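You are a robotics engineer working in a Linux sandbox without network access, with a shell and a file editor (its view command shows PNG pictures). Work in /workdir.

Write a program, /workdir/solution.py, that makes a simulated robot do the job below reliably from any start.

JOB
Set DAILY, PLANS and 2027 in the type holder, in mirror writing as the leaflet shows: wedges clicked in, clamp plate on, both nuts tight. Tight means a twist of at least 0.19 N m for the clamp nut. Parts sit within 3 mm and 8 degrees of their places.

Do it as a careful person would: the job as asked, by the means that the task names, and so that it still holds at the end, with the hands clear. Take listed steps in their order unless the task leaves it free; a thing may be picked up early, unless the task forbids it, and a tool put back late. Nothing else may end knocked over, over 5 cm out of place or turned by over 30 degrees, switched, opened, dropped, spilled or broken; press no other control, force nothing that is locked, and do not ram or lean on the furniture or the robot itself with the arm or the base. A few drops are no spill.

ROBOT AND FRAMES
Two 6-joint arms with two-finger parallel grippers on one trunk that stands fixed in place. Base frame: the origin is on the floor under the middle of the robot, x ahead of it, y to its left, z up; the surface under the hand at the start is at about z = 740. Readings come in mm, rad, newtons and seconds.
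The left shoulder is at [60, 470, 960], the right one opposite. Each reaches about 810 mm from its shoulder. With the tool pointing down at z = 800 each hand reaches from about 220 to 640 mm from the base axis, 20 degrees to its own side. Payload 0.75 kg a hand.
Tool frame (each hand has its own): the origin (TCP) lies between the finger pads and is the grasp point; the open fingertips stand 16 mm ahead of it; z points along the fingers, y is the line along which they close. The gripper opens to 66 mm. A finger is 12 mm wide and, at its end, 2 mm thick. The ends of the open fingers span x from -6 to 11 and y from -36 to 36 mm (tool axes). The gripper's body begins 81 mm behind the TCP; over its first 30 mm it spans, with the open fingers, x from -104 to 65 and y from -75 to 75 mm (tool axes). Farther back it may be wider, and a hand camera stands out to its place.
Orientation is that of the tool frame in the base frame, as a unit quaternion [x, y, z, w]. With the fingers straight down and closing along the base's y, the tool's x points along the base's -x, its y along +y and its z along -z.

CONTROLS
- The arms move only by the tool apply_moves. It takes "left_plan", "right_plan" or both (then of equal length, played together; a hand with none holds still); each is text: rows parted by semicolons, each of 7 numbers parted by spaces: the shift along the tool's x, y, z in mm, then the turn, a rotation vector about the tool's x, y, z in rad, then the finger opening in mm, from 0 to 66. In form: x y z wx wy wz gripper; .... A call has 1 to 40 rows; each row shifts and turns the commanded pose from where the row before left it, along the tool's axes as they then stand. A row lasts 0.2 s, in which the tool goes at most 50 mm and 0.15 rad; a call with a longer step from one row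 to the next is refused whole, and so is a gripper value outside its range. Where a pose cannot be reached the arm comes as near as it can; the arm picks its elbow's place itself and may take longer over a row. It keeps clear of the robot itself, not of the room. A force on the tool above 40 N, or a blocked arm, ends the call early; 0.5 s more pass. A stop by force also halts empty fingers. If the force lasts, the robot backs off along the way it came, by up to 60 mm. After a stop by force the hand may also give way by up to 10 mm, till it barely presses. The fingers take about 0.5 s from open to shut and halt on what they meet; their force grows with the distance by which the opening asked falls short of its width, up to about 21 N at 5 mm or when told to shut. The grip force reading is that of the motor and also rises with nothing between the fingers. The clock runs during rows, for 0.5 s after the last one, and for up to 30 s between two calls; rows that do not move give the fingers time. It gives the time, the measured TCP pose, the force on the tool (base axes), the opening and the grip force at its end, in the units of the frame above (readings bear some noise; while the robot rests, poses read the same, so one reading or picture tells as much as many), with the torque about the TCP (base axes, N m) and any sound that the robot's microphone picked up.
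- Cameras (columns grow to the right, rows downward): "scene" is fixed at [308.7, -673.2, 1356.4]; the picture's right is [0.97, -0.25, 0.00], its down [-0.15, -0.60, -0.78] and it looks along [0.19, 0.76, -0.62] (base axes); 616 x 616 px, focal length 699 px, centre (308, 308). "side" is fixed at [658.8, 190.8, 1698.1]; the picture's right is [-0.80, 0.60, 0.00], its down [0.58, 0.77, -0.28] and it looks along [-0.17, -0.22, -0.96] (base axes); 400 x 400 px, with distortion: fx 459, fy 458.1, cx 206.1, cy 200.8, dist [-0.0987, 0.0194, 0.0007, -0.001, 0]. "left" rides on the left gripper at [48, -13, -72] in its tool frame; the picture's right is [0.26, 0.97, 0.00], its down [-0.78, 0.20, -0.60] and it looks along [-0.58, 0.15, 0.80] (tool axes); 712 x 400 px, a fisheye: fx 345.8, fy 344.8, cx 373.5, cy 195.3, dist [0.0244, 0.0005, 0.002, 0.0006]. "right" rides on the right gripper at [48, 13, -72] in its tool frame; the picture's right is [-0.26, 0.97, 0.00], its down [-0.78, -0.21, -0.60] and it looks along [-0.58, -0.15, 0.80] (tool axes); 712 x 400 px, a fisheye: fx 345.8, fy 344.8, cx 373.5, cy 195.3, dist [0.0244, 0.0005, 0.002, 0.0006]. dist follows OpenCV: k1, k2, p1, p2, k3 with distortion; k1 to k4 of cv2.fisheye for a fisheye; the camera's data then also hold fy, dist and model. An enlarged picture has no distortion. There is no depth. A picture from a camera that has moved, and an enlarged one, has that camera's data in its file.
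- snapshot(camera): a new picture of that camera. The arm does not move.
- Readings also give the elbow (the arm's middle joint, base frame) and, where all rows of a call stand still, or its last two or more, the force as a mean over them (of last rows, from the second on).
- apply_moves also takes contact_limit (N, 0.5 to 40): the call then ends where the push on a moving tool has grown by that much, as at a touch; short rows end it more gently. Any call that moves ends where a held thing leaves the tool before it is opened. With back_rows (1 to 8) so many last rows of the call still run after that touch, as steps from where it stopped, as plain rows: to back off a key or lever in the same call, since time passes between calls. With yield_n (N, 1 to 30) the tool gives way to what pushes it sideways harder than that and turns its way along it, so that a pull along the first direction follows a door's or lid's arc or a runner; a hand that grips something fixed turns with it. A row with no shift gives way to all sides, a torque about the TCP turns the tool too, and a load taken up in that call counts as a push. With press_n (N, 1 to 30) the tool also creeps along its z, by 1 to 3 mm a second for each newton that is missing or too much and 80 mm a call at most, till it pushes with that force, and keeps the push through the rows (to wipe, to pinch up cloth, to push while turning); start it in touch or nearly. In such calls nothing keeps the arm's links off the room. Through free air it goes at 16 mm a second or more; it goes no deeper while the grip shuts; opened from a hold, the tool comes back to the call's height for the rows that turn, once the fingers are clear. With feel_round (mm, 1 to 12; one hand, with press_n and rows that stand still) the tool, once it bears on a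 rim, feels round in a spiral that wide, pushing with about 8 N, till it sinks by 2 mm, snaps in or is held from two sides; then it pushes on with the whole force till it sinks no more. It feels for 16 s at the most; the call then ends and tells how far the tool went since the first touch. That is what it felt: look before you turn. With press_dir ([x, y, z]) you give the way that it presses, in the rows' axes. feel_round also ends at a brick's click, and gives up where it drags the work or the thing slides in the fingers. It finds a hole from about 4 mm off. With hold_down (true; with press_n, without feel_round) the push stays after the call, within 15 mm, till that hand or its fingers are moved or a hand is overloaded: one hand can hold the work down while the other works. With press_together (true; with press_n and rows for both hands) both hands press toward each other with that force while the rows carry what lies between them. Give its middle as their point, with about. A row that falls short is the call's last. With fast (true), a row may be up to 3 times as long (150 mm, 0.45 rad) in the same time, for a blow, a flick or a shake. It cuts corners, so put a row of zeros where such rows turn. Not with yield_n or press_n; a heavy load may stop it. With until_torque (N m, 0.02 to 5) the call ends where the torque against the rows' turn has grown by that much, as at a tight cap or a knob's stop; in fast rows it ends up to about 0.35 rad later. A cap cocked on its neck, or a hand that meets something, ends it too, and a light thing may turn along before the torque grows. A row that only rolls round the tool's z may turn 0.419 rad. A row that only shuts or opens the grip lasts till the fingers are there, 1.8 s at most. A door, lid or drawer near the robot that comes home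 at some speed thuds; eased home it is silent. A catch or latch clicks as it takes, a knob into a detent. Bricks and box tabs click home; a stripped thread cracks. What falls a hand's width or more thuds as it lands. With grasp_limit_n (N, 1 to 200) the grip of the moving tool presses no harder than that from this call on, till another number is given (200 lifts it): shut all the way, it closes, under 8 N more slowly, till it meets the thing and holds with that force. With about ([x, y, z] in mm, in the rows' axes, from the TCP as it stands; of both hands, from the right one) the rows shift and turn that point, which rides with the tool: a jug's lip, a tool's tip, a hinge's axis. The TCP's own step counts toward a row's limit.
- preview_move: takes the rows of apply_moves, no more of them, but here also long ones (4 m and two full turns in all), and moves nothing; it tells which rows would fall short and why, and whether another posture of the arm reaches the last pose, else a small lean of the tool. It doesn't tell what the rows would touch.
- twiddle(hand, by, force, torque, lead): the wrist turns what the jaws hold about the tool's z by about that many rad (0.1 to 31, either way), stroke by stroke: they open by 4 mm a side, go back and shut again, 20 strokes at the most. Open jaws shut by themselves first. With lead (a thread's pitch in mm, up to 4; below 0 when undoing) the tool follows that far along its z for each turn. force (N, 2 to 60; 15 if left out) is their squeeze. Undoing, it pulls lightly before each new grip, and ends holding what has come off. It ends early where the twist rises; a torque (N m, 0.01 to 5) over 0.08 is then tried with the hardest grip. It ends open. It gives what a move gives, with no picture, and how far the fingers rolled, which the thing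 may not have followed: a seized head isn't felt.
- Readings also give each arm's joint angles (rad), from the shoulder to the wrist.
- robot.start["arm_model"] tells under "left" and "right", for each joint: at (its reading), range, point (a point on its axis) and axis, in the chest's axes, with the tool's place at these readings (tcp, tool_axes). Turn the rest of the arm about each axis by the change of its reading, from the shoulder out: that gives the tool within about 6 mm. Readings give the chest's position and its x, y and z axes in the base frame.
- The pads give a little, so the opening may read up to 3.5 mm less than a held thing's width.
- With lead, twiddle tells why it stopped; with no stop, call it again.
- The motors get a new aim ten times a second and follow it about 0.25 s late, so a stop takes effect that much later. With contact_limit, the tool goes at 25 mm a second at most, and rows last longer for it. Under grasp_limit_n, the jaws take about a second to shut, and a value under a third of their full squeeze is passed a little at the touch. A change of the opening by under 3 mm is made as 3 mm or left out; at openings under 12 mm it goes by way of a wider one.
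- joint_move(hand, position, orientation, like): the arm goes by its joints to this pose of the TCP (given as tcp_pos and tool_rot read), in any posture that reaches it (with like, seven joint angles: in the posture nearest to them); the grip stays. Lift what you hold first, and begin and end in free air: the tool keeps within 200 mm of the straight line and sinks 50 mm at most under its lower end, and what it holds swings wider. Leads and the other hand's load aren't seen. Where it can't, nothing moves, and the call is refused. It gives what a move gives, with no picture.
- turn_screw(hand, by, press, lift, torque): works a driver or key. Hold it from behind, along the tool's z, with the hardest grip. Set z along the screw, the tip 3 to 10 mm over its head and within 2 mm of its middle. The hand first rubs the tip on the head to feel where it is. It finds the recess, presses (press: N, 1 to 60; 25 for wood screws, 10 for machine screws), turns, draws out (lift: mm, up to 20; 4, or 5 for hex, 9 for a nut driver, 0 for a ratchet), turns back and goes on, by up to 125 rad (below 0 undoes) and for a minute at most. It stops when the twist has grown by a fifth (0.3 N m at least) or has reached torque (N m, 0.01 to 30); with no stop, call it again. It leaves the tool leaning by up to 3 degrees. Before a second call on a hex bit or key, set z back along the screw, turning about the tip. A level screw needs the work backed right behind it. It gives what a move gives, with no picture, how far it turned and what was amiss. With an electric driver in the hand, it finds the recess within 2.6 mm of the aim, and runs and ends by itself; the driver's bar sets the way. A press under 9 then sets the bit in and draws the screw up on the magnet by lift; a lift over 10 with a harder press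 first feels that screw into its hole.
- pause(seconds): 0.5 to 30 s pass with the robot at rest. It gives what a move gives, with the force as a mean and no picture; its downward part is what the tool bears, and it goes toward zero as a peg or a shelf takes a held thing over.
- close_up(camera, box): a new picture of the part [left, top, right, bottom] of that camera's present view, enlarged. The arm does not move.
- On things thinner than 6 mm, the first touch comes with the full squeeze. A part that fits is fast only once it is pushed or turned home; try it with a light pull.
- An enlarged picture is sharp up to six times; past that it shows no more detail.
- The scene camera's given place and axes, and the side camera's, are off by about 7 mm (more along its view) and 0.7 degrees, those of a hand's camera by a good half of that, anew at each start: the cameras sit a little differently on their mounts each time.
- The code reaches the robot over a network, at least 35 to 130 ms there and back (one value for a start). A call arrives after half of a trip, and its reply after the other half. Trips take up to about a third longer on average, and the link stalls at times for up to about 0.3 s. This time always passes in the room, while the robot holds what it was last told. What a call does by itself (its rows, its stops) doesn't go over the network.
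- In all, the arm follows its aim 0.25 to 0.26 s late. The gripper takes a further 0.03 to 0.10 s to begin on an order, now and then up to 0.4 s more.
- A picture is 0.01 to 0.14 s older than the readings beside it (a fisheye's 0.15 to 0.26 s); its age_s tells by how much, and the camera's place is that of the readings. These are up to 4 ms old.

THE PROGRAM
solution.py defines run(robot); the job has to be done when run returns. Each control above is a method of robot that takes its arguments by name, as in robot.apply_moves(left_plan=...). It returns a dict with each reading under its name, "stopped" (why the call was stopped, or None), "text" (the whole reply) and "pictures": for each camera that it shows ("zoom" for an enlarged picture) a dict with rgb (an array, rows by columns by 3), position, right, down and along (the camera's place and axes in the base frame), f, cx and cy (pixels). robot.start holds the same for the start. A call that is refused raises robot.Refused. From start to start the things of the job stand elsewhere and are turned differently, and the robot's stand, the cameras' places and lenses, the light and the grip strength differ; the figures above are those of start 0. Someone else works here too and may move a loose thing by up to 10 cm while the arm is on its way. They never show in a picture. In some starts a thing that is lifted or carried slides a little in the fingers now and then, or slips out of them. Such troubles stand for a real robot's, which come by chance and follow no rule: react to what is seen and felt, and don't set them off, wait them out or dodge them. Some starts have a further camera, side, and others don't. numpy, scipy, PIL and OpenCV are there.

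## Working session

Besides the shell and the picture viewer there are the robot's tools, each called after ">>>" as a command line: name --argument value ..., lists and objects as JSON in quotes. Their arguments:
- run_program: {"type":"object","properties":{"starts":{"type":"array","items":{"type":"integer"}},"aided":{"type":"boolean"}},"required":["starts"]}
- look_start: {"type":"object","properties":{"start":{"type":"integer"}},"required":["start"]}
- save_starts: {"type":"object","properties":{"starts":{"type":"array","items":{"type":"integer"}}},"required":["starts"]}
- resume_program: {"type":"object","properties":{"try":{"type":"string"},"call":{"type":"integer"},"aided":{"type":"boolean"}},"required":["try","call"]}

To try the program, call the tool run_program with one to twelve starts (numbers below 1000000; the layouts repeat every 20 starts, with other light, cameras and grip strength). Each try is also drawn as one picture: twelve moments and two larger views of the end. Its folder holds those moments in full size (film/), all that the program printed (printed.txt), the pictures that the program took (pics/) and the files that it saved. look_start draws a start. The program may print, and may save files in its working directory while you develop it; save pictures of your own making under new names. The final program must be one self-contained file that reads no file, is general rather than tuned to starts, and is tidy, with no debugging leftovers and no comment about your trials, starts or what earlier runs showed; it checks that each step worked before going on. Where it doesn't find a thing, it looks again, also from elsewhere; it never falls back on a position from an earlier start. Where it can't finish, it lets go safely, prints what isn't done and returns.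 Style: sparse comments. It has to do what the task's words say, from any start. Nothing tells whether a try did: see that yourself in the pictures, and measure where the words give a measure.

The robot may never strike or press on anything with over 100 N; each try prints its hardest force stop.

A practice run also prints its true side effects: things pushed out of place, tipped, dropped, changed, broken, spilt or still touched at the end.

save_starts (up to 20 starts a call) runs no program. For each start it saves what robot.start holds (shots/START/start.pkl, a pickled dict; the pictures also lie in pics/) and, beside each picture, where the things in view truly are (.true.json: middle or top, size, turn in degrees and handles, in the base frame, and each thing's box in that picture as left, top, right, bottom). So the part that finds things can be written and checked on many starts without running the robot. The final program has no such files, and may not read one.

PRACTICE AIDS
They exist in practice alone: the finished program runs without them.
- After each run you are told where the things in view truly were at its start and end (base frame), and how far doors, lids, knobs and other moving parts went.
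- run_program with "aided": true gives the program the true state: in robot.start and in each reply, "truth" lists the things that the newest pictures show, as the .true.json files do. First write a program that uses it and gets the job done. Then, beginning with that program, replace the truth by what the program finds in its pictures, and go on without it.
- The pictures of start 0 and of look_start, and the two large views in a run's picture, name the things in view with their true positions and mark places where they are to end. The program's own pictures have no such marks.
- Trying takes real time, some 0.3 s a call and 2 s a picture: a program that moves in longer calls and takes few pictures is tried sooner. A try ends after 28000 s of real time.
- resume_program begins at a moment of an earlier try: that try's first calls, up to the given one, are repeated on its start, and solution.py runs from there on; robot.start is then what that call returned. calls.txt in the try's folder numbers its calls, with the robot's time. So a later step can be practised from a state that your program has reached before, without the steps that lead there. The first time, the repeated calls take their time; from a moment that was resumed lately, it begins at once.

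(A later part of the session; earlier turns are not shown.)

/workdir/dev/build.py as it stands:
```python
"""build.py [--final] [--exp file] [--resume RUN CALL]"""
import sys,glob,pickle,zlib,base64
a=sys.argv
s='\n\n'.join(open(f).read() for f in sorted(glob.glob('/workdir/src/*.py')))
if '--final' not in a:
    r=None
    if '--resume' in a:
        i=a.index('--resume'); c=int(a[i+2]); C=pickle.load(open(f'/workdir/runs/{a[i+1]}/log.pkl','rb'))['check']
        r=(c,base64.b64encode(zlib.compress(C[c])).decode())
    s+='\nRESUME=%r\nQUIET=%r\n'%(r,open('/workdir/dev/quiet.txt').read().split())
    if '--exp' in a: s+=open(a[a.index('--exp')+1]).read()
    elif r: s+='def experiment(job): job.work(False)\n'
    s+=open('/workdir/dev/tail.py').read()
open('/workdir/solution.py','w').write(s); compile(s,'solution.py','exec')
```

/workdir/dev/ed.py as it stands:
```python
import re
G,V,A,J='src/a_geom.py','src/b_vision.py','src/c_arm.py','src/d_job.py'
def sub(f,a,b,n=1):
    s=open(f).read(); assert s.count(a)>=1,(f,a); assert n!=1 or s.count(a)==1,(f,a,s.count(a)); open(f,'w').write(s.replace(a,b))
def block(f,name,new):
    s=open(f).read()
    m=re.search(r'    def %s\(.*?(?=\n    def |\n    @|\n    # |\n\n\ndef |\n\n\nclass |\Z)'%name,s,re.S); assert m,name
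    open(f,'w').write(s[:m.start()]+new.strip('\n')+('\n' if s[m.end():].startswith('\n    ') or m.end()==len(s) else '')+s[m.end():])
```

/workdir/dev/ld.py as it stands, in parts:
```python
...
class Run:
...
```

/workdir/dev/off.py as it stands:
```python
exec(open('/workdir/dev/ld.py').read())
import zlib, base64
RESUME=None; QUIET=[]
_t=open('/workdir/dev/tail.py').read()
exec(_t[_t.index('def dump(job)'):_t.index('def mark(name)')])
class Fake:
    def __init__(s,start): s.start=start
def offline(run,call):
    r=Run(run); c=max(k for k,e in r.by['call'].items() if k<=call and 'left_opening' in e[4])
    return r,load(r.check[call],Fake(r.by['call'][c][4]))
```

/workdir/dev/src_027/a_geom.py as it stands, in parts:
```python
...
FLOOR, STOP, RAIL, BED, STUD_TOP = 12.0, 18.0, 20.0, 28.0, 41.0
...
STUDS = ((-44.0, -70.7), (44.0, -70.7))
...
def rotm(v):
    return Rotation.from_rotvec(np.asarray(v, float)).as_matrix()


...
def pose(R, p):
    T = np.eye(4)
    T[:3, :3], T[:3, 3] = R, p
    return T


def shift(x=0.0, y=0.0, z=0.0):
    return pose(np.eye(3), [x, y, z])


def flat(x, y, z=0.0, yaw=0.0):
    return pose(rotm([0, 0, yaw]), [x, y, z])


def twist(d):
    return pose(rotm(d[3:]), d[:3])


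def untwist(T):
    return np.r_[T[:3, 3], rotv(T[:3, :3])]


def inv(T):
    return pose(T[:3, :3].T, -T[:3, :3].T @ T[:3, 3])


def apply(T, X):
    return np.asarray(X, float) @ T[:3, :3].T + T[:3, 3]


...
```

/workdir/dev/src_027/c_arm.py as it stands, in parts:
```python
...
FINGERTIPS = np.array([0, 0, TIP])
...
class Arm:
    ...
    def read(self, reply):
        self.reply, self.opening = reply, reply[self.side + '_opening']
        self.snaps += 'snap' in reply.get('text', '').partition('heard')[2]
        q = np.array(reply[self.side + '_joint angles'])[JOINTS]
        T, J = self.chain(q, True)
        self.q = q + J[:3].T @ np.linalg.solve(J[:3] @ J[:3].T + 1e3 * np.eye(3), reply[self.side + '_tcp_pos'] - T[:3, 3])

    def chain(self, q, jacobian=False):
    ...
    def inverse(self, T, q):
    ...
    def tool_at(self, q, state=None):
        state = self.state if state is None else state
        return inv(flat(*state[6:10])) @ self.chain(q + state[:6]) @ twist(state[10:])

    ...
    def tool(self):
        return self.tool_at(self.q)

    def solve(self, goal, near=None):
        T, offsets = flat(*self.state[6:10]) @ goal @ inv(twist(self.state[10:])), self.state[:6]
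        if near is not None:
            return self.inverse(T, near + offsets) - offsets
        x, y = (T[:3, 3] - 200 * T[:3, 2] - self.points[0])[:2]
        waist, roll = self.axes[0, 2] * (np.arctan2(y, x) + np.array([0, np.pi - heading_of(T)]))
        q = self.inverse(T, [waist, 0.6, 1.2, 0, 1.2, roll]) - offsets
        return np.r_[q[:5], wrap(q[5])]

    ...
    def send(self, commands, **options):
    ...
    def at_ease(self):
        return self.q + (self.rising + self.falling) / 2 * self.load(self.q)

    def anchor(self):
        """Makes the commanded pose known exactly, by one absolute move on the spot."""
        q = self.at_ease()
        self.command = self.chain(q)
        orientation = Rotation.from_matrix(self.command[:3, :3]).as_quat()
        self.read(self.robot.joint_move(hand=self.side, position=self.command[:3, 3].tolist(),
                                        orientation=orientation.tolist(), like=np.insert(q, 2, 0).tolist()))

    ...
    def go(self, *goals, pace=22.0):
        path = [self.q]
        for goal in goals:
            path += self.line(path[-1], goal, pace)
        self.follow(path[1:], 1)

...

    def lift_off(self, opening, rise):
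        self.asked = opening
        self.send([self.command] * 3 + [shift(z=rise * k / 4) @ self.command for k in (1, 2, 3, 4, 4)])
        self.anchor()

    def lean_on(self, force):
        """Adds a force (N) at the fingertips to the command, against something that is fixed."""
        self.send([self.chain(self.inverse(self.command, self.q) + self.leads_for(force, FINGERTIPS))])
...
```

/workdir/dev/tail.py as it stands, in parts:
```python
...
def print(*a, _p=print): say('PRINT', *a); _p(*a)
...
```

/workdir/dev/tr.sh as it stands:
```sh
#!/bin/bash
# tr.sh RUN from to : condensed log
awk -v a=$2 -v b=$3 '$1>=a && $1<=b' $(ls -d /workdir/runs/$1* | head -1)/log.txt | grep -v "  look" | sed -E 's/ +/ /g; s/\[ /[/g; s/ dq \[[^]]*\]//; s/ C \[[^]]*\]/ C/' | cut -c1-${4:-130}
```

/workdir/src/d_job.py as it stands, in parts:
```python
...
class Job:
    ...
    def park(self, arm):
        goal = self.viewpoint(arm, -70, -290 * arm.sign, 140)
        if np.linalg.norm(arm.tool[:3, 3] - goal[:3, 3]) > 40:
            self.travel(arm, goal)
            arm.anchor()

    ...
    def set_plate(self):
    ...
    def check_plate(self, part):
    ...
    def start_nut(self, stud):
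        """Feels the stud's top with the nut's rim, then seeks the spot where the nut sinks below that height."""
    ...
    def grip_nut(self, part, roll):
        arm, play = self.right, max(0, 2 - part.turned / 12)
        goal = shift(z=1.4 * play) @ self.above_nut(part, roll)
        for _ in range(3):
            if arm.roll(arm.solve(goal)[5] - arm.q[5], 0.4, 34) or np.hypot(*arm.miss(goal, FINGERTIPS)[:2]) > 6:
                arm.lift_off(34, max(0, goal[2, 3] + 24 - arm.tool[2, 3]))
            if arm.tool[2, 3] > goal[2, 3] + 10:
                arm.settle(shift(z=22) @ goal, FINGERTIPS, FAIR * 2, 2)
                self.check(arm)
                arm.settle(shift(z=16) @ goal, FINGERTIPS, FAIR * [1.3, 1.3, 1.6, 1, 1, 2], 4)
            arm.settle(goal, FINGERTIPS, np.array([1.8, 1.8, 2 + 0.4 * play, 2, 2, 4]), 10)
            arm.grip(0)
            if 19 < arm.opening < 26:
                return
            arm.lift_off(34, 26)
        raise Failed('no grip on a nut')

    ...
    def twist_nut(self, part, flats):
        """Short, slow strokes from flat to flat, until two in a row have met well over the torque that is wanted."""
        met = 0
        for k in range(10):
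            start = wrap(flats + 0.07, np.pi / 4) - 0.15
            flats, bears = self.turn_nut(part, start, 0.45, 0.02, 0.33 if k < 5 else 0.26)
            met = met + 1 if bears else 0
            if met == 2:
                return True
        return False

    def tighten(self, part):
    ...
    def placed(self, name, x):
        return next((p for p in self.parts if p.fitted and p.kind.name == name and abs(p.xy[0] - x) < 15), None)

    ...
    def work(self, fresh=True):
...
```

>>> run_program --starts '[22,25,29,33,34,36,0,3]'

```text
start 22: the program ran to its end; ended at 382 s after 216 calls; force stops 0; side effects: none; picture: runs/027_start22/film.png
truly, at the start (base frame, mm): type holder middle [477.0, 6.0, 769.0], turned -91.0 degrees; letter y block middle [428.0, -201.0, 764.0], turned -91.0 degrees; letter l block middle [437.0, 273.0, 764.0], turned -91.0 degrees; letter i block middle [491.0, -318.0, 764.0], turned -91.0 degrees; letter a block middle [500.0, 156.0, 764.0], turned -91.0 degrees; letter d block middle [426.0, -317.0, 764.0], turned -91.0 degrees; letter s block middle [435.0, 157.0, 764.0], turned -91.0 degrees; letter n block middle [493.0, -202.0, 764.0], turned -91.0 degrees; letter a block middle [502.0, 272.0, 764.0], turned -91.0 degrees; letter l block middle [430.0, -143.0, 764.0], turned -91.0 degrees; letter p block middle [438.0, 331.0, 764.0], turned -91.0 degrees; figure seven block middle [492.0, -260.0, 764.0], turned -91.0 degrees; figure two block middle [501.0, 214.0, 764.0], turned -91.0 degrees; figure zero block middle [427.0, -259.0, 764.0], turned -91.0 degrees; figure two block middle [436.0, 215.0, 764.0], turned -91.0 degrees; clamp plate middle [602.0, 224.0, 757.0], turned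 -1.0 degrees
truly, at the end (base frame, mm): type holder middle [459.0, -3.0, 769.0], turned -100.0 degrees; letter y block middle [428.0, -201.0, 764.0], turned -91.0 degrees; letter l block middle [437.0, 273.0, 764.0], turned -91.0 degrees; letter i block middle [491.0, -318.0, 764.0], turned -91.0 degrees; letter a block middle [500.0, 155.0, 764.0], turned -91.0 degrees; letter d block middle [426.0, -317.0, 764.0], turned -91.0 degrees; letter s block middle [435.0, 157.0, 764.0], turned -91.0 degrees; letter n block middle [493.0, -202.0, 764.0], turned -91.0 degrees; letter a block middle [502.0, 271.0, 764.0], turned -91.0 degrees; letter l block middle [429.0, -143.0, 764.0], turned -91.0 degrees; letter p block middle [438.0, 331.0, 764.0], turned -91.0 degrees; figure seven block middle [492.0, -260.0, 764.0], turned -91.0 degrees; figure two block middle [501.0, 213.0, 764.0], turned -91.0 degrees; figure zero block middle [427.0, -259.0, 764.0], turned -91.0 degrees; figure two block middle [436.0, 215.0, 764.0], turned -91.0 degrees; clamp plate middle [449.0, -59.0, 785.0], turned -101.0 degrees
1275, in grip_nut
    self.check(arm)
    ~~~~~~~~~~^^^^^
  File "solution.py", line 824, in check
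    raise Failed('the holder is not where it was')
<run_path>.Failed: the holder is not where it was

calls 216 real 817 cpu 19

start 25: the program ran to its end; ended at 66 s after 33 calls; force stops 0; side effects: none; picture: runs/027_start25/film.png
truly, at the start (base frame, mm): type holder middle [485.0, 0.0, 769.0], turned -90.0 degrees; letter y block middle [440.0, -208.0, 764.0], turned -90.0 degrees; letter l block middle [440.0, 266.0, 764.0], turned -90.0 degrees; letter i block middle [505.0, -324.0, 764.0], turned -90.0 degrees; letter a block middle [505.0, 150.0, 764.0], turned -90.0 degrees; letter d block middle [440.0, -324.0, 764.0], turned -90.0 degrees; letter s block middle [440.0, 150.0, 764.0], turned -90.0 degrees; letter n block middle [505.0, -208.0, 764.0], turned -90.0 degrees; letter a block middle [505.0, 266.0, 764.0], turned -90.0 degrees; letter l block middle [440.0, -150.0, 764.0], turned -90.0 degrees; letter p block middle [440.0, 324.0, 764.0], turned -90.0 degrees; figure seven block middle [505.0, -266.0, 764.0], turned -90.0 degrees; figure two block middle [505.0, 208.0, 764.0], turned -90.0 degrees; figure zero block middle [440.0, -266.0, 764.0], turned -90.0 degrees; figure two block middle [440.0, 208.0, 764.0], turned -90.0 degrees; clamp plate middle [606.0, 220.0, 757.0], turned 0.0 degrees
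truly, at the end (base frame, mm): type holder middle [485.0, 0.0, 769.0], turned -90.0 degrees; letter y block middle [440.0, -208.0, 764.0], turned -90.0 degrees; letter l block middle [440.0, 266.0, 764.0], turned -90.0 degrees; letter i block middle [505.0, -324.0, 764.0], turned -90.0 degrees; letter a block middle [505.0, 150.0, 764.0], turned -90.0 degrees; letter d block middle [440.0, -324.0, 764.0], turned -90.0 degrees; letter s block middle [440.0, 150.0, 764.0], turned -90.0 degrees; letter n block middle [505.0, -208.0, 764.0], turned -90.0 degrees; letter a block middle [505.0, 266.0, 764.0], turned -90.0 degrees; letter l block middle [440.0, -150.0, 764.0], turned -90.0 degrees; letter p block middle [440.0, 324.0, 764.0], turned -90.0 degrees; figure seven block middle [505.0, -266.0, 764.0], turned -90.0 degrees; figure two block middle [505.0, 208.0, 764.0], turned -90.0 degrees; figure zero block middle [440.0, -266.0, 764.0], turned -90.0 degrees; figure two block middle [440.0, 208.0, 764.0], turned -90.0 degrees; clamp plate middle [622.0, 301.0, 757.0], turned -1.0 degrees
  File "solution.py", line 1426, in g
    o = f(s, *a, **k)
  File "solution.py", line 997, in pick
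    raise Failed('%s is not where it was' % kind.name)
<run_path>.Failed: plate is not where it was

calls 33 real 152 cpu 11

start 29: the program ran to its end; ended at 304 s after 164 calls; force stops 0; side effects: none; picture: runs/027_start29/film.png
truly, at the start (base frame, mm): type holder middle [479.0, 3.0, 769.0], turned -90.0 degrees; letter y block middle [432.0, -205.0, 764.0], turned -90.0 degrees; letter l block middle [436.0, 269.0, 764.0], turned -90.0 degrees; letter i block middle [496.0, -321.0, 764.0], turned -90.0 degrees; letter a block middle [500.0, 153.0, 764.0], turned -90.0 degrees; letter d block middle [431.0, -321.0, 764.0], turned -90.0 degrees; letter s block middle [435.0, 153.0, 764.0], turned -90.0 degrees; letter n block middle [497.0, -205.0, 764.0], turned -90.0 degrees; letter a block middle [501.0, 269.0, 764.0], turned -90.0 degrees; letter l block middle [433.0, -147.0, 764.0], turned -90.0 degrees; letter p block middle [437.0, 327.0, 764.0], turned -90.0 degrees; figure seven block middle [497.0, -263.0, 764.0], turned -90.0 degrees; figure two block middle [501.0, 211.0, 764.0], turned -90.0 degrees; figure zero block middle [432.0, -263.0, 764.0], turned -90.0 degrees; figure two block middle [436.0, 211.0, 764.0], turned -90.0 degrees; clamp plate middle [602.0, 222.0, 757.0], turned 0.0 degrees
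truly, at the end (base frame, mm): type holder middle [466.0, -5.0, 769.0], turned -97.0 degrees; letter y block middle [432.0, -205.0, 764.0], turned -90.0 degrees; letter l block middle [436.0, 269.0, 764.0], turned -90.0 degrees; letter i block middle [496.0, -321.0, 764.0], turned -90.0 degrees; letter a block middle [500.0, 153.0, 764.0], turned -90.0 degrees; letter d block middle [431.0, -321.0, 764.0], turned -90.0 degrees; letter s block middle [435.0, 153.0, 764.0], turned -90.0 degrees; letter n block middle [497.0, -205.0, 764.0], turned -90.0 degrees; letter a block middle [501.0, 269.0, 764.0], turned -90.0 degrees; letter l block middle [432.0, -147.0, 764.0], turned -90.0 degrees; letter p block middle [437.0, 327.0, 764.0], turned -90.0 degrees; figure seven block middle [496.0, -263.0, 764.0], turned -90.0 degrees; figure two block middle [501.0, 211.0, 764.0], turned -90.0 degrees; figure zero block middle [431.0, -263.0, 764.0], turned -90.0 degrees; figure two block middle [436.0, 211.0, 764.0], turned -90.0 degrees; clamp plate middle [458.0, -62.0, 785.0], turned -97.0 degrees
1275, in grip_nut
    self.check(arm)
    ~~~~~~~~~~^^^^^
  File "solution.py", line 824, in check
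    raise Failed('the holder is not where it was')
<run_path>.Failed: the holder is not where it was

calls 164 real 691 cpu 17

start 33: the program ran to its end; ended at 772 s after 441 calls; force stops 0; side effects: none; picture: runs/027_start33/film.png
truly, at the start (base frame, mm): type holder middle [475.0, -5.0, 769.0], turned -89.0 degrees; letter y block middle [433.0, -214.0, 764.0], turned -89.0 degrees; letter l block middle [427.0, 260.0, 764.0], turned -89.0 degrees; letter i block middle [499.0, -329.0, 764.0], turned -89.0 degrees; letter a block middle [494.0, 145.0, 764.0], turned -89.0 degrees; letter d block middle [434.0, -330.0, 764.0], turned -89.0 degrees; letter s block middle [429.0, 144.0, 764.0], turned -89.0 degrees; letter n block middle [498.0, -213.0, 764.0], turned -89.0 degrees; letter a block middle [492.0, 261.0, 764.0], turned -89.0 degrees; letter l block middle [432.0, -156.0, 764.0], turned -89.0 degrees; letter p block middle [426.0, 318.0, 764.0], turned -89.0 degrees; figure seven block middle [499.0, -271.0, 764.0], turned -89.0 degrees; figure two block middle [493.0, 203.0, 764.0], turned -89.0 degrees; figure zero block middle [434.0, -272.0, 764.0], turned -89.0 degrees; figure two block middle [428.0, 202.0, 764.0], turned -89.0 degrees; clamp plate middle [594.0, 216.0, 757.0], turned 1.0 degrees
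truly, at the end (base frame, mm): type holder middle [466.0, -12.0, 769.0], turned -94.0 degrees; letter y block middle [433.0, -214.0, 764.0], turned -89.0 degrees; letter l block middle [427.0, 260.0, 764.0], turned -89.0 degrees; letter i block middle [499.0, -329.0, 764.0], turned -89.0 degrees; letter a block middle [493.0, 145.0, 764.0], turned -89.0 degrees; letter d block middle [434.0, -330.0, 764.0], turned -89.0 degrees; letter s block middle [428.0, 144.0, 764.0], turned -89.0 degrees; letter n block middle [498.0, -213.0, 764.0], turned -89.0 degrees; letter a block middle [492.0, 261.0, 764.0], turned -89.0 degrees; letter l block middle [432.0, -156.0, 764.0], turned -89.0 degrees; letter p block middle [426.0, 318.0, 764.0], turned -89.0 degrees; figure seven block middle [499.0, -271.0, 764.0], turned -89.0 degrees; figure two block middle [493.0, 203.0, 764.0], turned -89.0 degrees; figure zero block middle [434.0, -272.0, 764.0], turned -89.0 degrees; figure two block middle [428.0, 202.0, 764.0], turned -89.0 degrees; clamp plate middle [463.0, -69.0, 785.0], turned -95.0 degrees
calls 441 real 1432 cpu 24

start 34: the program ran to its end; ended at 82 s after 43 calls; force stops 0; side effects: none; picture: runs/027_start34/film.png
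truly, at the start (base frame, mm): type holder middle [481.0, -13.0, 769.0], turned -89.0 degrees; letter y block middle [441.0, -222.0, 764.0], turned -89.0 degrees; letter l block middle [430.0, 252.0, 764.0], turned -89.0 degrees; letter i block middle [509.0, -336.0, 764.0], turned -89.0 degrees; letter a block middle [498.0, 138.0, 764.0], turned -89.0 degrees; letter d block middle [444.0, -338.0, 764.0], turned -89.0 degrees; letter s block middle [433.0, 136.0, 764.0], turned -89.0 degrees; letter n block middle [506.0, -220.0, 764.0], turned -89.0 degrees; letter a block middle [495.0, 254.0, 764.0], turned -89.0 degrees; letter l block middle [440.0, -164.0, 764.0], turned -89.0 degrees; letter p block middle [429.0, 310.0, 764.0], turned -89.0 degrees; figure seven block middle [507.0, -278.0, 764.0], turned -89.0 degrees; figure two block middle [496.0, 196.0, 764.0], turned -89.0 degrees; figure zero block middle [442.0, -280.0, 764.0], turned -89.0 degrees; figure two block middle [431.0, 194.0, 764.0], turned -89.0 degrees; clamp plate middle [597.0, 210.0, 757.0], turned 1.0 degrees
truly, at the end (base frame, mm): type holder middle [481.0, -13.0, 769.0], turned -89.0 degrees; letter y block middle [441.0, -222.0, 764.0], turned -89.0 degrees; letter l block middle [430.0, 252.0, 764.0], turned -89.0 degrees; letter i block middle [509.0, -336.0, 764.0], turned -89.0 degrees; letter a block middle [498.0, 138.0, 764.0], turned -89.0 degrees; letter d block middle [444.0, -338.0, 764.0], turned -89.0 degrees; letter s block middle [433.0, 136.0, 764.0], turned -89.0 degrees; letter n block middle [506.0, -220.0, 764.0], turned -89.0 degrees; letter a block middle [495.0, 254.0, 764.0], turned -89.0 degrees; letter l block middle [440.0, -164.0, 764.0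], turned -89.0 degrees; letter p block middle [429.0, 310.0, 764.0], turned -89.0 degrees; figure seven block middle [507.0, -278.0, 764.0], turned -89.0 degrees; figure two block middle [496.0, 196.0, 764.0], turned -89.0 degrees; figure zero block middle [442.0, -280.0, 764.0], turned -89.0 degrees; figure two block middle [431.0, 194.0, 764.0], turned -89.0 degrees; clamp plate middle [597.0, 210.0, 757.0], turned 1.0 degrees
  File "solution.py", line 1426, in g
    o = f(s, *a, **k)
  File "solution.py", line 997, in pick
    raise Failed('%s is not where it was' % kind.name)
<run_path>.Failed: plate is not where it was

calls 43 real 201 cpu 14

start 36: the program ran to its end; ended at 933 s after 568 calls; force stops 0; side effects: none; picture: runs/027_start36/film.png
truly, at the start (base frame, mm): type holder middle [485.0, 0.0, 769.0], turned -90.0 degrees; letter y block middle [440.0, -208.0, 764.0], turned -90.0 degrees; letter l block middle [440.0, 266.0, 764.0], turned -90.0 degrees; letter i block middle [505.0, -324.0, 764.0], turned -90.0 degrees; letter a block middle [505.0, 150.0, 764.0], turned -90.0 degrees; letter d block middle [440.0, -324.0, 764.0], turned -90.0 degrees; letter s block middle [440.0, 150.0, 764.0], turned -90.0 degrees; letter n block middle [505.0, -208.0, 764.0], turned -90.0 degrees; letter a block middle [505.0, 266.0, 764.0], turned -90.0 degrees; letter l block middle [440.0, -150.0, 764.0], turned -90.0 degrees; letter p block middle [440.0, 324.0, 764.0], turned -90.0 degrees; figure seven block middle [505.0, -266.0, 764.0], turned -90.0 degrees; figure two block middle [505.0, 208.0, 764.0], turned -90.0 degrees; figure zero block middle [440.0, -266.0, 764.0], turned -90.0 degrees; figure two block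 middle [440.0, 208.0, 764.0], turned -90.0 degrees; clamp plate middle [606.0, 220.0, 757.0], turned 0.0 degrees
truly, at the end (base frame, mm): type holder middle [458.0, -18.0, 769.0], turned -97.0 degrees; letter y block middle [440.0, -208.0, 764.0], turned -90.0 degrees; letter l block middle [440.0, 266.0, 764.0], turned -90.0 degrees; letter i block middle [505.0, -324.0, 764.0], turned -90.0 degrees; letter a block middle [505.0, 150.0, 764.0], turned -90.0 degrees; letter d block middle [440.0, -324.0, 764.0], turned -90.0 degrees; letter s block middle [440.0, 150.0, 764.0], turned -90.0 degrees; letter n block middle [505.0, -208.0, 764.0], turned -90.0 degrees; letter a block middle [505.0, 266.0, 764.0], turned -90.0 degrees; letter l block middle [440.0, -150.0, 764.0], turned -90.0 degrees; letter p block middle [440.0, 324.0, 764.0], turned -90.0 degrees; figure seven block middle [505.0, -266.0, 764.0], turned -90.0 degrees; figure two block middle [505.0, 208.0, 764.0], turned -90.0 degrees; figure zero block middle [440.0, -266.0, 764.0], turned -90.0 degrees; figure two block middle [440.0, 208.0, 764.0], turned -90.0 degrees; clamp plate middle [451.0, -74.0, 785.0], turned -96.0 degrees
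1275, in grip_nut
    self.check(arm)
    ~~~~~~~~~~^^^^^
  File "solution.py", line 824, in check
    raise Failed('the holder is not where it was')
<run_path>.Failed: the holder is not where it was

calls 568 real 1730 cpu 27

start 0: the program ran to its end; ended at 209 s after 113 calls; force stops 0; side effects: none; picture: runs/027_start0/film.png
truly, at the start (base frame, mm): type holder middle [485.0, 0.0, 769.0], turned -90.0 degrees; letter y block middle [440.0, -208.0, 764.0], turned -90.0 degrees; letter l block middle [440.0, 266.0, 764.0], turned -90.0 degrees; letter i block middle [505.0, -324.0, 764.0], turned -90.0 degrees; letter a block middle [505.0, 150.0, 764.0], turned -90.0 degrees; letter d block middle [440.0, -324.0, 764.0], turned -90.0 degrees; letter s block middle [440.0, 150.0, 764.0], turned -90.0 degrees; letter n block middle [505.0, -208.0, 764.0], turned -90.0 degrees; letter a block middle [505.0, 266.0, 764.0], turned -90.0 degrees; letter l block middle [440.0, -150.0, 764.0], turned -90.0 degrees; letter p block middle [440.0, 324.0, 764.0], turned -90.0 degrees; figure seven block middle [505.0, -266.0, 764.0], turned -90.0 degrees; figure two block middle [505.0, 208.0, 764.0], turned -90.0 degrees; figure zero block middle [440.0, -266.0, 764.0], turned -90.0 degrees; figure two block middle [440.0, 208.0, 764.0], turned -90.0 degrees; clamp plate middle [606.0, 220.0, 757.0], turned 0.0 degrees
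truly, at the end (base frame, mm): type holder middle [474.0, -6.0, 769.0], turned -96.0 degrees; letter y block middle [440.0, -208.0, 764.0], turned -90.0 degrees; letter l block middle [440.0, 266.0, 764.0], turned -90.0 degrees; letter i block middle [505.0, -324.0, 764.0], turned -90.0 degrees; letter a block middle [505.0, 150.0, 764.0], turned -90.0 degrees; letter d block middle [440.0, -324.0, 764.0], turned -90.0 degrees; letter s block middle [440.0, 150.0, 764.0], turned -90.0 degrees; letter n block middle [505.0, -208.0, 764.0], turned -90.0 degrees; letter a block middle [505.0, 266.0, 764.0], turned -90.0 degrees; letter l block middle [440.0, -150.0, 764.0], turned -90.0 degrees; letter p block middle [440.0, 324.0, 764.0], turned -90.0 degrees; figure seven block middle [505.0, -266.0, 764.0], turned -90.0 degrees; figure two block middle [505.0, 208.0, 764.0], turned -90.0 degrees; figure zero block middle [440.0, -266.0, 764.0], turned -90.0 degrees; figure two block middle [440.0, 208.0, 764.0], turned -90.0 degrees; clamp plate middle [468.0, -63.0, 785.0], turned -96.0 degrees
1275, in grip_nut
    self.check(arm)
    ~~~~~~~~~~^^^^^
  File "solution.py", line 824, in check
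    raise Failed('the holder is not where it was')
<run_path>.Failed: the holder is not where it was

calls 113 real 485 cpu 15

start 3: the program ran to its end; ended at 822 s after 442 calls; force stops 0; side effects: none; picture: runs/027_start3/film.png
truly, at the start (base frame, mm): type holder middle [485.0, 0.0, 769.0], turned -90.0 degrees; letter y block middle [440.0, -208.0, 764.0], turned -90.0 degrees; letter l block middle [440.0, 266.0, 764.0], turned -90.0 degrees; letter i block middle [505.0, -324.0, 764.0], turned -90.0 degrees; letter a block middle [505.0, 150.0, 764.0], turned -90.0 degrees; letter d block middle [440.0, -324.0, 764.0], turned -90.0 degrees; letter s block middle [440.0, 150.0, 764.0], turned -90.0 degrees; letter n block middle [505.0, -208.0, 764.0], turned -90.0 degrees; letter a block middle [505.0, 266.0, 764.0], turned -90.0 degrees; letter l block middle [440.0, -150.0, 764.0], turned -90.0 degrees; letter p block middle [440.0, 324.0, 764.0], turned -90.0 degrees; figure seven block middle [505.0, -266.0, 764.0], turned -90.0 degrees; figure two block middle [505.0, 208.0, 764.0], turned -90.0 degrees; figure zero block middle [440.0, -266.0, 764.0], turned -90.0 degrees; figure two block middle [440.0, 208.0, 764.0], turned -90.0 degrees; clamp plate middle [606.0, 220.0, 757.0], turned 0.0 degrees
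truly, at the end (base frame, mm): type holder middle [476.0, -8.0, 769.0], turned -94.0 degrees; letter y block middle [440.0, -208.0, 764.0], turned -90.0 degrees; letter l block middle [440.0, 266.0, 764.0], turned -90.0 degrees; letter i block middle [505.0, -324.0, 764.0], turned -90.0 degrees; letter a block middle [505.0, 150.0, 764.0], turned -90.0 degrees; letter d block middle [440.0, -324.0, 764.0], turned -90.0 degrees; letter s block middle [440.0, 150.0, 764.0], turned -90.0 degrees; letter n block middle [505.0, -208.0, 764.0], turned -90.0 degrees; letter a block middle [505.0, 266.0, 764.0], turned -90.0 degrees; letter l block middle [440.0, -150.0, 764.0], turned -90.0 degrees; letter p block middle [440.0, 324.0, 764.0], turned -90.0 degrees; figure seven block middle [505.0, -266.0, 764.0], turned -90.0 degrees; figure two block middle [505.0, 208.0, 764.0], turned -90.0 degrees; figure zero block middle [440.0, -266.0, 764.0], turned -90.0 degrees; figure two block middle [440.0, 208.0, 764.0], turned -90.0 degrees; clamp plate middle [472.0, -65.0, 785.0], turned -94.0 degrees
calls 442 real 1627 cpu 25
```

```bash
cd /workdir && cat > dev/nut.sh <<'EOF'
# nut.sh RUN from to : compact nut strokes
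awk -v a=$2 -v b=$3 '$1>=a && $1<=b' runs/$1/log.txt | grep -E "roll|grip r 0|turn_nut|>>|PRINT|settled|reg r|lift|== (twist|run_down|tighten|start_nut|on_stud)" | sed -E 's/ +/ /g; s/\[ /[/g; s/>> apply_moves stopped in row ([0-9]+) \(right hand\): the (.{6}).*/STOP\1 \2/; s/^ ?([0-9]+) == turn_nut nut (-?[0-9.]+) .*/\n T\1 \2/; s/lead -?[0-9]+ //; s/grip r 0 ([0-9.]+) [0-9.]+/g\1/; s/^ ?[0-9]+ //; s/ tip / /; s/reg r True [0-9]+ [0-9.]+ d (\[[^]]*\]) \[[^ ]* [^ ]* ([^]]*)\]/R\1\2/; s/^roll -?[0-9.]+ q/q/; s/ (3[345])\.[0-9]0$//' | tr '\n' ' ' | sed 's/ T\([0-9]\)/\n\1/g' | cut -c1-${4:-260}; echo
EOF
bash dev/nut.sh 027_start0 60 120; bash dev/nut.sh 027_start29 60 170 | tail -8
```

```text
g22.10 [153.4 -236.5 4.5] R[1.7 -1.2 -0.3]-0.5 R[-0.1 -0.1 0.1]0.0 R[0.4 0.1 0.2]-0.0 == tighten nut == run_down nut  
87 -2.77 q -2.77 [45.1 -70.6 72.0] M -0.01 R[1.4 -0.8 0.0]-0.1 g21.80 [43.3 -70.6 37.3] q -0.37 [43.4 -67.9 36.1] M 0.08 21.60  
97 -2.77 q -2.76 [40.2 -67.9 35.1] M -0.09 g21.60 [45.9 -71.1 38.9] STOP10 torque q -0.95 [41.0 -76.1 35.3] M -0.13 21.60 lift [37.5 -80.1 44.3]  
108 -2.77 q -2.76 [48.1 -85.0 45.9] M -0.17 lift [39.3 -81.0 55.6] reg r False 121 0.20 d [0.0 0.0 0.0] [0.0 0.0 0.0] PRINT 1275, in grip_nut 

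110 -2.77 q -2.79 [45.6 -70.7 37.3] M -0.04 g21.20 [45.3 -70.6 37.2] q -0.41 [41.9 -76.5 36.1] M 0.13 21.60 lift [40.0 -80.7 46.1]  
115 -2.77 q -2.80 [41.3 -76.6 46.8] M -0.05 lift [39.5 -78.8 50.9] R[0.8 0.5 -1.2]2.0 g21.60 [43.5 -71.6 37.0] q -0.38 [43.0 -73.7 36.0] M 0.10 21.60  
124 -2.77 q -2.78 [41.2 -69.6 35.3] M -0.06 g21.60 [43.9 -71.6 39.6] q -0.39 [41.5 -75.5 40.7] M 0.10 21.20 lift [42.1 -75.8 62.2]  
130 -2.77 q -2.78 [43.4 -72.2 62.9] M -0.04 R[2.1 2.4 0.4]0.7 g21.60 [42.6 -70.9 35.5] q -0.37 [43.3 -74.1 35.6] M 0.10 21.60  
136 -2.77 q -2.77 [41.4 -68.3 35.5] M -0.07 g21.60 [45.1 -70.8 39.6] q -0.39 [40.9 -78.4 39.9] M 0.07 21.20 lift [41.2 -78.6 60.3]  
142 -2.77 q -2.77 [42.9 -73.1 60.3] M -0.01 R[1.7 1.6 0.2]0.3 g21.60 [43.0 -70.9 36.1] q -0.39 [42.5 -76.6 35.6] M 0.08 21.60 lift [35.7 -84.0 40.0]  
150 -2.77 q -2.77 [50.9 -82.9 42.2] M -0.22 lift [36.5 -81.5 46.6] g0.00 [46.2 -69.9 38.9] lift [45.2 -71.5 60.1] q -2.79 [45.1 -71.0 59.9] M 0.04 reg r False 129 0.20 d [0.0 0.0 0.0] [0.0 0.0 0.0] PRINT 1275, in grip_nut 
```

```bash
cd /workdir && cat > dev/jq.py <<'EOF'
exec(open('/workdir/dev/off.py').read())
run,a,b=sys.argv[1],int(sys.argv[2]),int(sys.argv[3])
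r=Run(run); c0=max(k for k in r.check if k<=a); r,job=offline(run,c0); arm=job.right; cmd=arm.command
for c in range(c0+1,b+1):
    e=r.by['call'].get(c)
    if not e or 'right_opening' not in e[4]: continue
    arm.read(e[4]); k=e[3]; d=''
    if e[2]=='apply_moves' and 'right_plan' in k:
        rows=np.array([x.split() for x in k['right_plan'].split(';')],float)
        for x in rows: cmd=cmd@twist(x[:6])
        d='n%d %s r%.2f g%.0f'%(len(rows),rows[:,:3].sum(0),rows[:,5].sum(),rows[-1,6])
        if e[4]['stopped']: cmd=arm.chain(arm.q); d+=' STOP'
    elif e[2]=='joint_move':
        cmd=pose(Rotation.from_quat(k['orientation']).as_matrix(),k['position']); d='anchor'
    if c>=a: print(c,'q',np.round(arm.q*1e3).astype(int),'lead',np.round((arm.inverse(cmd,arm.q)-arm.q)*1e3).astype(int),'tip',apply(arm.tool,FINGERTIPS),'%.1f'%arm.opening,d)
EOF
python3 dev/jq.py 027_start29 136 156 | sed -E 's/ +/ /g; s/\[ /[/g'
```

```text
137 q [721 1033 761 -24 1253 -2770] lead [-7 -12 -8 1 1 -6] tip [41.4 -68.3 35.5] 33.8 n9 [0.0 0.0 0.0] r-2.41 g34
138 q [714 1027 761 -23 1252 -2782] lead [-6 -38 -8 0 1 -1] tip [45.0 -70.6 39.4] 33.8 n3 [7.9 1.6 -19.0] r-0.00 g34
139 q [712 1022 770 -21 1245 -2784] lead [-5 -34 -17 -3 9 1] tip [45.1 -70.8 39.6] 21.6 n2 [0.0 0.0 0.0] r0.00 g0
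140 q [713 1020 769 -21 1260 -391] lead [-5 -31 -17 -2 -4 8] tip [40.9 -78.4 39.9] 21.2 n12 [0.0 0.0 0.0] r2.40 g0
141 q [712 1005 731 -21 1319 -387] lead [-4 -38 -23 -2 3 2] tip [41.1 -78.7 59.7] 34.6 n8 [-3.3 -2.0 -25.7] r0.00 g34
142 q [713 1003 732 -23 1318 -387] lead [-1 -22 -12 3 3 1] tip [41.2 -78.6 60.3] 34.6 anchor
143 q [712 1003 734 -21 1319 -2773] lead [0 -23 -12 1 0 -8] tip [42.9 -73.1 60.3] 34.6 n6 [0.0 0.0 0.0] r-2.39 g34
145 q [712 985 796 -19 1251 -2786] lead [0 -38 -7 -1 4 -2] tip [43.2 -72.3 53.4] 34.6 n5 [0.2 -0.2 0.1] r-0.01 g34
146 q [712 1011 803 -21 1229 -2786] lead [-1 -6 -15 2 3 -2] tip [42.2 -73.4 36.1] 34.6 n3 [-7.6 2.0 33.1] r0.00 g34
147 q [714 1011 803 -19 1227 -2786] lead [-2 -6 -15 0 5 -2] tip [41.6 -72.3 35.9] 21.6 n2 [0.0 0.0 0.0] r0.00 g0
148 q [714 1015 795 -19 1220 -393] lead [-2 -9 -9 0 14 6] tip [41.6 -76.3 35.6] 21.6 n12 [0.0 0.0 0.0] r2.40 g0
149 q [713 1017 773 -21 1295 -386] lead [-1 -41 -16 2 -1 -3] tip [34.7 -83.7 39.5] 33.8 n8 [-2.6 -1.6 -25.8] r0.00 g34
150 q [713 1016 773 -21 1295 -386] lead [0 -21 -11 1 3 1] tip [34.8 -83.7 40.0] 33.8 anchor
151 q [694 1014 774 -28 1273 -2773] lead [19 -20 -11 8 23 -9] tip [49.4 -84.3 42.1] 33.8 n6 [0.0 0.0 0.0] r-2.40 g34
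152 q [710 1013 759 -23 1335 -2780] lead [3 -38 -23 3 7 -3] tip [35.4 -82.5 45.8] 33.8 n8 [1.7 -0.2 -18.9] r0.00 g34
153 q [710 1013 757 -23 1341 -2780] lead [0 -22 -8 1 -3 1] tip [35.0 -82.8 46.5] 33.8 anchor
154 q [709 1036 754 -10 1279 -2794] lead [0 -11 -6 5 -10 -4] tip [41.0 -74.1 35.0] 33.8 n5 [6.0 -5.9 19.9] r-0.02 g34
155 q [710 1035 757 -7 1262 -2796] lead [-1 -16 -11 -1 2 0] tip [42.4 -71.3 35.0] 33.8 n3 [2.7 -0.5 -4.0] r0.00 g34
156 q [709 1035 758 -5 1259 -2793] lead [0 -17 -12 -2 5 7] tip [42.8 -71.0 34.9] 33.8 n3 [0.1 -0.1 -0.4] r0.01 g34
```

```bash
cd /workdir && L=$(grep "== tighten" runs/027_start3/log.txt | head -1 | awk '{print $1}'); bash dev/nut.sh 027_start3 $L 2000 200
```

```text
== tighten nut == run_down nut  
81 -2.77 q -2.76 [44.2 -70.9 69.8] M -0.07 R[1.2 -0.6 -0.2]-0.1 g21.60 [43.0 -71.4 39.2] q -0.37 [44.8 -68.6 37.8] M 0.07 21.60  
92 -2.77 q -2.75 [43.5 -71.3 34.3] M -0.08 g21.60 [44.7 -71.0 39.1] q -0.37 [41.3 -71.9 39.1] M 0.12 21.60  
98 -2.77 q -2.75 [44.2 -70.6 41.0] M -0.06 g21.60 [44.2 -71.6 41.4] q -0.37 [40.6 -73.6 41.2] M 0.08 21.60 lift [42.4 -71.5 62.9]  
103 -2.77 q -2.75 [44.3 -71.9 63.5] M -0.04 R[2.3 1.2 0.0]-0.2 g21.30 [46.2 -70.1 43.4] q -0.36 [40.6 -73.9 43.9] M 0.11 21.30 lift [40.6 -73.4 64.6]  
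112 -2.77 q -2.76 [45.6 -70.0 63.7] M -0.03 R[1.0 0.1 0.1]0.4 g21.80 [44.0 -71.2 37.3] q -0.36 [42.0 -71.9 36.2] M 0.10 21.60  
119 -2.77 q -2.75 [43.2 -68.1 36.0] M -0.08 g21.60 [45.7 -70.4 40.0] q -0.36 [40.5 -73.5 40.0] M 0.08 21.60 lift [40.7 -73.5 57.8]  
126 -2.77 q -2.75 [43.2 -71.7 58.2] M -0.06 R[1.1 0.6 0.1]0.1 g21.60 [44.0 -70.7 39.0] q -0.37 [40.7 -73.0 39.1] M 0.08 21.60 lift [36.4 -76.1 50.8]  
133 -2.77 q -2.76 [39.9 -73.9 51.3] M -0.08 R[0.8 0.3 -0.1]0.7 g21.60 [44.7 -71.1 36.4] q -0.35 [41.3 -73.2 35.7] M 0.07 21.60  
141 -2.77 q -2.73 [44.8 -68.7 36.4] M -0.06 g21.60 [44.3 -71.2 39.3] q -0.34 [39.4 -74.3 40.8] M 0.11 21.30 lift [40.1 -73.2 61.8]  
148 -2.77 q -2.75 [44.0 -71.1 62.6] M -0.03 R[1.5 1.1 -0.0]0.5 g21.60 [43.7 -71.2 38.1] q -0.33 [40.3 -73.8 37.4] M 0.11 21.60 lift [35.3 -78.2 45.4]  
157 -2.77 q -2.74 [39.4 -75.6 45.9] M -0.08 lift [36.2 -77.9 49.3] R[1.2 0.5 0.1]0.4 g21.60 [44.3 -70.9 37.5] q -0.33 [41.1 -73.5 37.3] M 0.10 21.60  
167 -2.77 q -2.73 [41.9 -68.4 35.7] M -0.01 g21.60 [43.7 -71.1 36.7] q -0.37 [39.3 -74.8 37.5] M 0.06 21.30 lift [36.7 -75.8 55.6]  
175 -2.77 q -2.74 [41.4 -72.2 56.7] M -0.04 R[1.7 1.3 -0.1]-0.0 g21.80 [44.0 -71.0 36.4] q -0.38 [39.7 -76.2 36.0] M 0.11 21.60 lift [33.7 -81.3 46.0]  
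183 -2.77 q -2.75 [38.7 -76.1 47.9] M -0.02 lift [37.6 -77.5 52.1] R[1.1 0.9 -0.2]0.8 g21.60 [44.1 -70.8 37.2] q -0.36 [39.3 -76.5 38.3] M 0.07 21.30 lift [36.4 -78.8 57.7]  
196 -2.77 q -2.74 [41.3 -73.7 58.0] M -0.06 R[1.2 1.0 0.0]0.4 g21.60 [44.5 -70.6 36.7] q -0.37 [40.5 -76.7 35.7] M 0.10 21.60 lift [34.5 -81.5 40.9]  
205 -2.77 q -2.74 [39.5 -74.6 41.1] M -0.07 g21.30 [46.1 -69.9 38.4] STOP12 torque q -0.38 [39.4 -77.8 36.6] M -0.20 21.30 lift [35.2 -81.7 48.2]  
211 -2.77 q -2.74 [40.9 -74.4 48.6] M -0.03 R[0.7 0.1 -0.1]0.2 g21.60 [44.0 -70.6 36.6] STOP3 torque q -2.62 [45.2 -70.8 37.0] M -0.36 21.60 lift [41.0 -74.7 47.5] == twist_nut nut -2.63  
220 -0.35 q -0.35 [33.5 -82.4 47.4] M 0.06 lift [32.5 -83.7 51.8] R[0.3 0.3 -0.8]0.8 g22.10 [43.3 -69.9 39.8] q 0.08 [44.4 -70.8 40.2] M 0.29 22.70  
231 -0.00 q 0.03 [43.5 -71.1 40.2] M -0.07 g22.40 [43.2 -71.5 36.7] q 0.46 [43.8 -73.0 37.1] M 0.03 22.40  
239 -0.41 q -0.39 [43.8 -72.6 37.5] M -0.08 g22.70 [42.2 -71.3 37.8] q 0.02 [42.3 -72.5 38.1] M 0.26 22.40  
243 -0.06 q -0.04 [42.5 -70.6 38.3] M -0.06 g21.80 [43.0 -71.6 38.6] q 0.37 [44.2 -73.3 38.8] M 0.14 22.70  
247 -0.50 q -0.46 [45.2 -72.1 39.1] M -0.07 g23.00 [42.0 -70.6 38.9] STOP23 torque q -0.10 [42.8 -72.4 38.9] M -0.02 21.60 lift [39.2 -75.1 51.6]  
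253 -0.18 q -0.16 [38.6 -76.1 51.0] M -0.04 lift [35.9 -77.9 52.8] R[0.4 2.5 -0.8]0.6 g21.60 [42.7 -70.8 36.5] q 0.27 [44.3 -71.5 36.2] M 0.17 23.00  
262 0.18 q 0.22 [43.1 -71.7 35.9] M -0.07 g23.00 [43.3 -72.0 35.8] q 0.64 [44.5 -72.9 35.6] M 0.25 21.60  
265 -0.23 q -0.20 [42.9 -72.5 34.5] M -0.06 g21.80 [42.9 -70.7 38.8] STOP9 torque q -0.09 [43.5 -71.0 38.9] M -0.10 21.60 lift [39.7 -74.0 50.5]  
271 -0.18 q -0.16 [39.4 -74.6 50.2] M -0.06 R[-0.1 0.9 -0.2]0.1 g21.60 [43.6 -70.3 37.0] STOP6 torque q -0.09 [43.8 -70.7 36.8] M 0.03 21.60 lift [39.2 -75.1 50.9] == on_stud nut 4.50 R[1.5 4.1 0.8]0.
309 -2.77 q -2.75 [-43.3 -70.6 69.7] M -0.04 R[2.0 1.1 -0.8]0.3 g21.30 [-43.9 -71.2 40.0] q -0.35 [-44.3 -72.2 39.5] M 0.11 21.30  
319 -2.77 q -2.75 [-44.6 -69.0 39.3] M -0.08 g21.30 [-43.6 -70.1 39.3] q -0.37 [-45.5 -72.5 39.0] M 0.11 21.30  
324 -2.77 q -2.74 [-44.8 -71.0 38.7] M -0.02 g21.30 [-44.1 -70.4 38.7] q -0.36 [-45.8 -72.3 38.6] M 0.11 21.30  
327 -2.77 q -2.74 [-44.3 -69.4 38.8] M -0.03 g21.30 [-44.6 -70.4 38.7] q -0.35 [-46.2 -72.5 38.5] M 0.08 21.30  
330 -2.77 q -2.74 [-44.2 -69.5 38.4] M -0.02 g21.30 [-44.0 -70.0 38.4] q -0.36 [-46.4 -72.9 38.4] M 0.11 21.30  
333 -2.77 q -2.74 [-44.7 -69.9 38.2] M -0.07 g21.30 [-44.7 -70.0 38.1] q -0.35 [-46.5 -72.4 38.1] M 0.09 21.30  
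336 -2.77 q -2.74 [-43.9 -68.8 38.2] M -0.09 g21.30 [-44.1 -70.4 38.5] q -0.36 [-46.4 -73.1 38.5] M 0.09 21.30  
342 -2.77 q -2.73 [-44.1 -69.7 38.5] M -0.06 g21.30 [-43.6 -69.9 38.4] q -0.36 [-46.7 -73.6 38.3] M 0.09 21.30  
345 -2.77 q -2.73 [-44.0 -70.0 38.7] M -0.10 g21.30 [-44.1 -70.2 38.8] q -0.36 [-46.5 -73.3 38.6] M 0.07 21.30  
348 -2.77 q -2.74 [-43.5 -70.4 39.3] M 0.00 g21.30 [-42.8 -69.7 37.4] q -0.35 [-46.7 -74.5 37.1] M 0.05 21.30 lift [-47.1 -74.5 56.1]  
357 -2.77 q -2.75 [-45.7 -72.4 55.9] M -0.05 R[2.0 0.2 -0.1]-0.1 g21.60 [-45.0 -71.3 34.8] q -0.35 [-46.8 -72.5 34.5] M 0.13 21.60  
364 -2.77 q -2.74 [-44.4 -69.0 34.1] M -0.09 g21.30 [-43.6 -70.9 33.8] q -0.36 [-48.4 -75.2 33.5] M 0.09 21.30 lift [-53.0 -80.3 45.0]  
369 -2.77 q -2.75 [-47.3 -75.1 44.8] M -0.05 g21.30 [-43.3 -70.3 36.1] q -0.37 [-48.5 -75.5 36.5] M 0.10 21.30 lift [-48.2 -75.0 59.5]  
376 -2.77 q -2.75 [-44.4 -71.0 59.5] M -0.05 R[1.4 0.6 -0.1]0.2 g21.30 [-44.3 -70.6 34.9] q -0.35 [-47.8 -73.9 34.4] M 0.04 21.30 lift [-53.5 -79.9 45.0]  
385 -2.77 q -2.75 [-47.9 -74.3 44.8] M -0.04 g21.60 [-45.5 -71.4 34.9] q -0.36 [-47.9 -72.9 34.7] M 0.12 21.60 lift [-54.5 -80.7 44.4]  
391 -2.77 q -2.75 [-49.2 -75.4 44.0] M -0.05 lift [-51.8 -78.2 49.6] R[0.6 0.3 -0.2]0.4 g21.60 [-44.8 -71.3 34.9] q -0.35 [-47.3 -73.8 34.7] M 0.15 21.60 lift [-54.2 -81.5 44.5]  
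404 -2.77 q -2.74 [-48.5 -74.9 44.5] M -0.05 lift [-51.4 -78.6 49.7] R[0.9 0.7 -0.0]0.2 g21.60 [-44.0 -70.7 34.9] STOP3 torque q -2.49 [-43.4 -71.2 34.9] M -0.31 21.30 lift [-48.0 -76.3 48.4] == twist
416 -0.24 q -0.23 [-54.3 -81.4 48.6] M 0.05 lift [-57.3 -85.3 49.9] R[1.2 -0.1 -0.1]0.7 g21.80 [-44.1 -70.9 34.7] STOP14 torque q 0.03 [-44.3 -71.8 34.5] M -0.03 21.60 lift [-49.2 -76.6 49.4]  
427 -0.07 q -0.05 [-49.4 -76.3 49.5] M -0.07 lift [-52.4 -79.5 50.8] R[-0.2 -0.4 -0.8]0.3 g21.30 [-44.5 -71.1 34.5] STOP5 torque q 0.02 [-44.9 -71.6 34.5] M -0.04 21.60 lift [-48.0 -74.8 48.7] == on_s
```

```bash
cd /workdir && cat > /tmp/e1.py <<'EOF'
exec(open('dev/ed.py').read())
sub(G,"""def untwist(T):""","""def nudged(T, d):
    return pose(rotm(d[3:]) @ T[:3, :3], T[:3, 3] + d[:3])


def untwist(T):""")
sub(A,"return inv(flat(*state[6:10])) @ self.chain(q + state[:6]) @ twist(state[10:])","return nudged(inv(flat(*state[6:10])) @ self.chain(q + state[:6]), state[10:])")
sub(A,"flat(*self.state[6:10]) @ goal @ inv(twist(self.state[10:])), self.state[:6]","flat(*self.state[6:10]) @ nudged(goal, -self.state[10:]), self.state[:6]")
block(A,'lift_off','''
    def lift_off(self, opening, rise):
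        self.asked = opening
        self.send([self.chain(self.at_ease())] * 2)
        self.go(shift(z=rise) @ self.tool, pace=6)
        self.anchor()
''')
sub(J,"0.33 if k < 5 else 0.26","0.31 if k < 3 else 0.26")
sub(J,"arm.lift_off(34, 26)","arm.lift_off(34, 24)",2)
sub(J,"arm.lift_off(34, max(0, goal[2, 3] + 24 - arm.tool[2, 3]))","arm.lift_off(34, goal[2, 3] + 24 - arm.tool[2, 3])")
EOF
python3 /tmp/e1.py; cat > dev/e6.py <<'EOF'
def experiment(job):
    def proceed():
        plate = job.placed('plate', 0) or job.set_plate()
        if not plate.landmark: job.check_plate(plate)
        for stud in STUDS[::-1]:
            nut = job.placed('nut', stud[0]) or job.start_nut(stud)
            if not nut.secured: job.tighten(nut)
        job.park(job.right)
    job.proceed = proceed
    job.give_up = lambda: print('gave up')
    job.work()
EOF
python3 dev/build.py --exp dev/e6.py && python3 -c "import solution"; dev/tr.sh 027_start34 28 44 150 | tail -12; dev/tr.sh 027_start25 28 44 150 | tail -5
```

```text
 36 det wedge [89.8 -209.7 4.4] 0 0.99
 37 mv r 11 tip [114.4 -214.6 148.6] err [-0.6 0.4 -1.4]
 38 det E [19.5 -153.2 -0.1] 1 0.97; 7 [20.9 -268.0 -0.5] -0 0.98; I [21.9 -324.4 -0.2] -1 0.98
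 38 det wedge [90.2 -210.4 1.9] 0 1.00; wedge [89.9 -153.0 2.5] 1 0.99; wedge [90.3 -267.8 -0.6] 0 0.99
 38 det nut [149.5 -172.1 2.6] -0 0.98; nut [149.7 -241.6 1.6] -0 0.98
 38 == set_plate
 38 == pick left plate
 39 mv r 14 tip [-68.6 -290.4 139.5] err [1.4 -0.4 -0.5]
 42 mv l 35 tip [110.6 233.6 49.9] err [-1.1 -0.0 -0.1]
 43 fit plate [117.2 230.1 -0.8] [0.1 -0.1 1.8] moved [-0.3 -0.9 -0.8] 0.44
 43 Traceback (most recent call last):
 43 PRINT File "solution.py", line 1426, in g
 29 mv r 13 tip [-68.9 -288.8 140.9] err [1.1 1.2 0.9]
 32 mv l 36 tip [119.3 225.6 46.3] err [-1.6 1.0 -3.7]
 33 fit plate [126.4 242.0 -2.6] [-0.0 0.0 -0.5] moved [-0.2 0.0 -2.6] 0.26
 33 Traceback (most recent call last):
 33 PRINT File "solution.py", line 1426, in g
```

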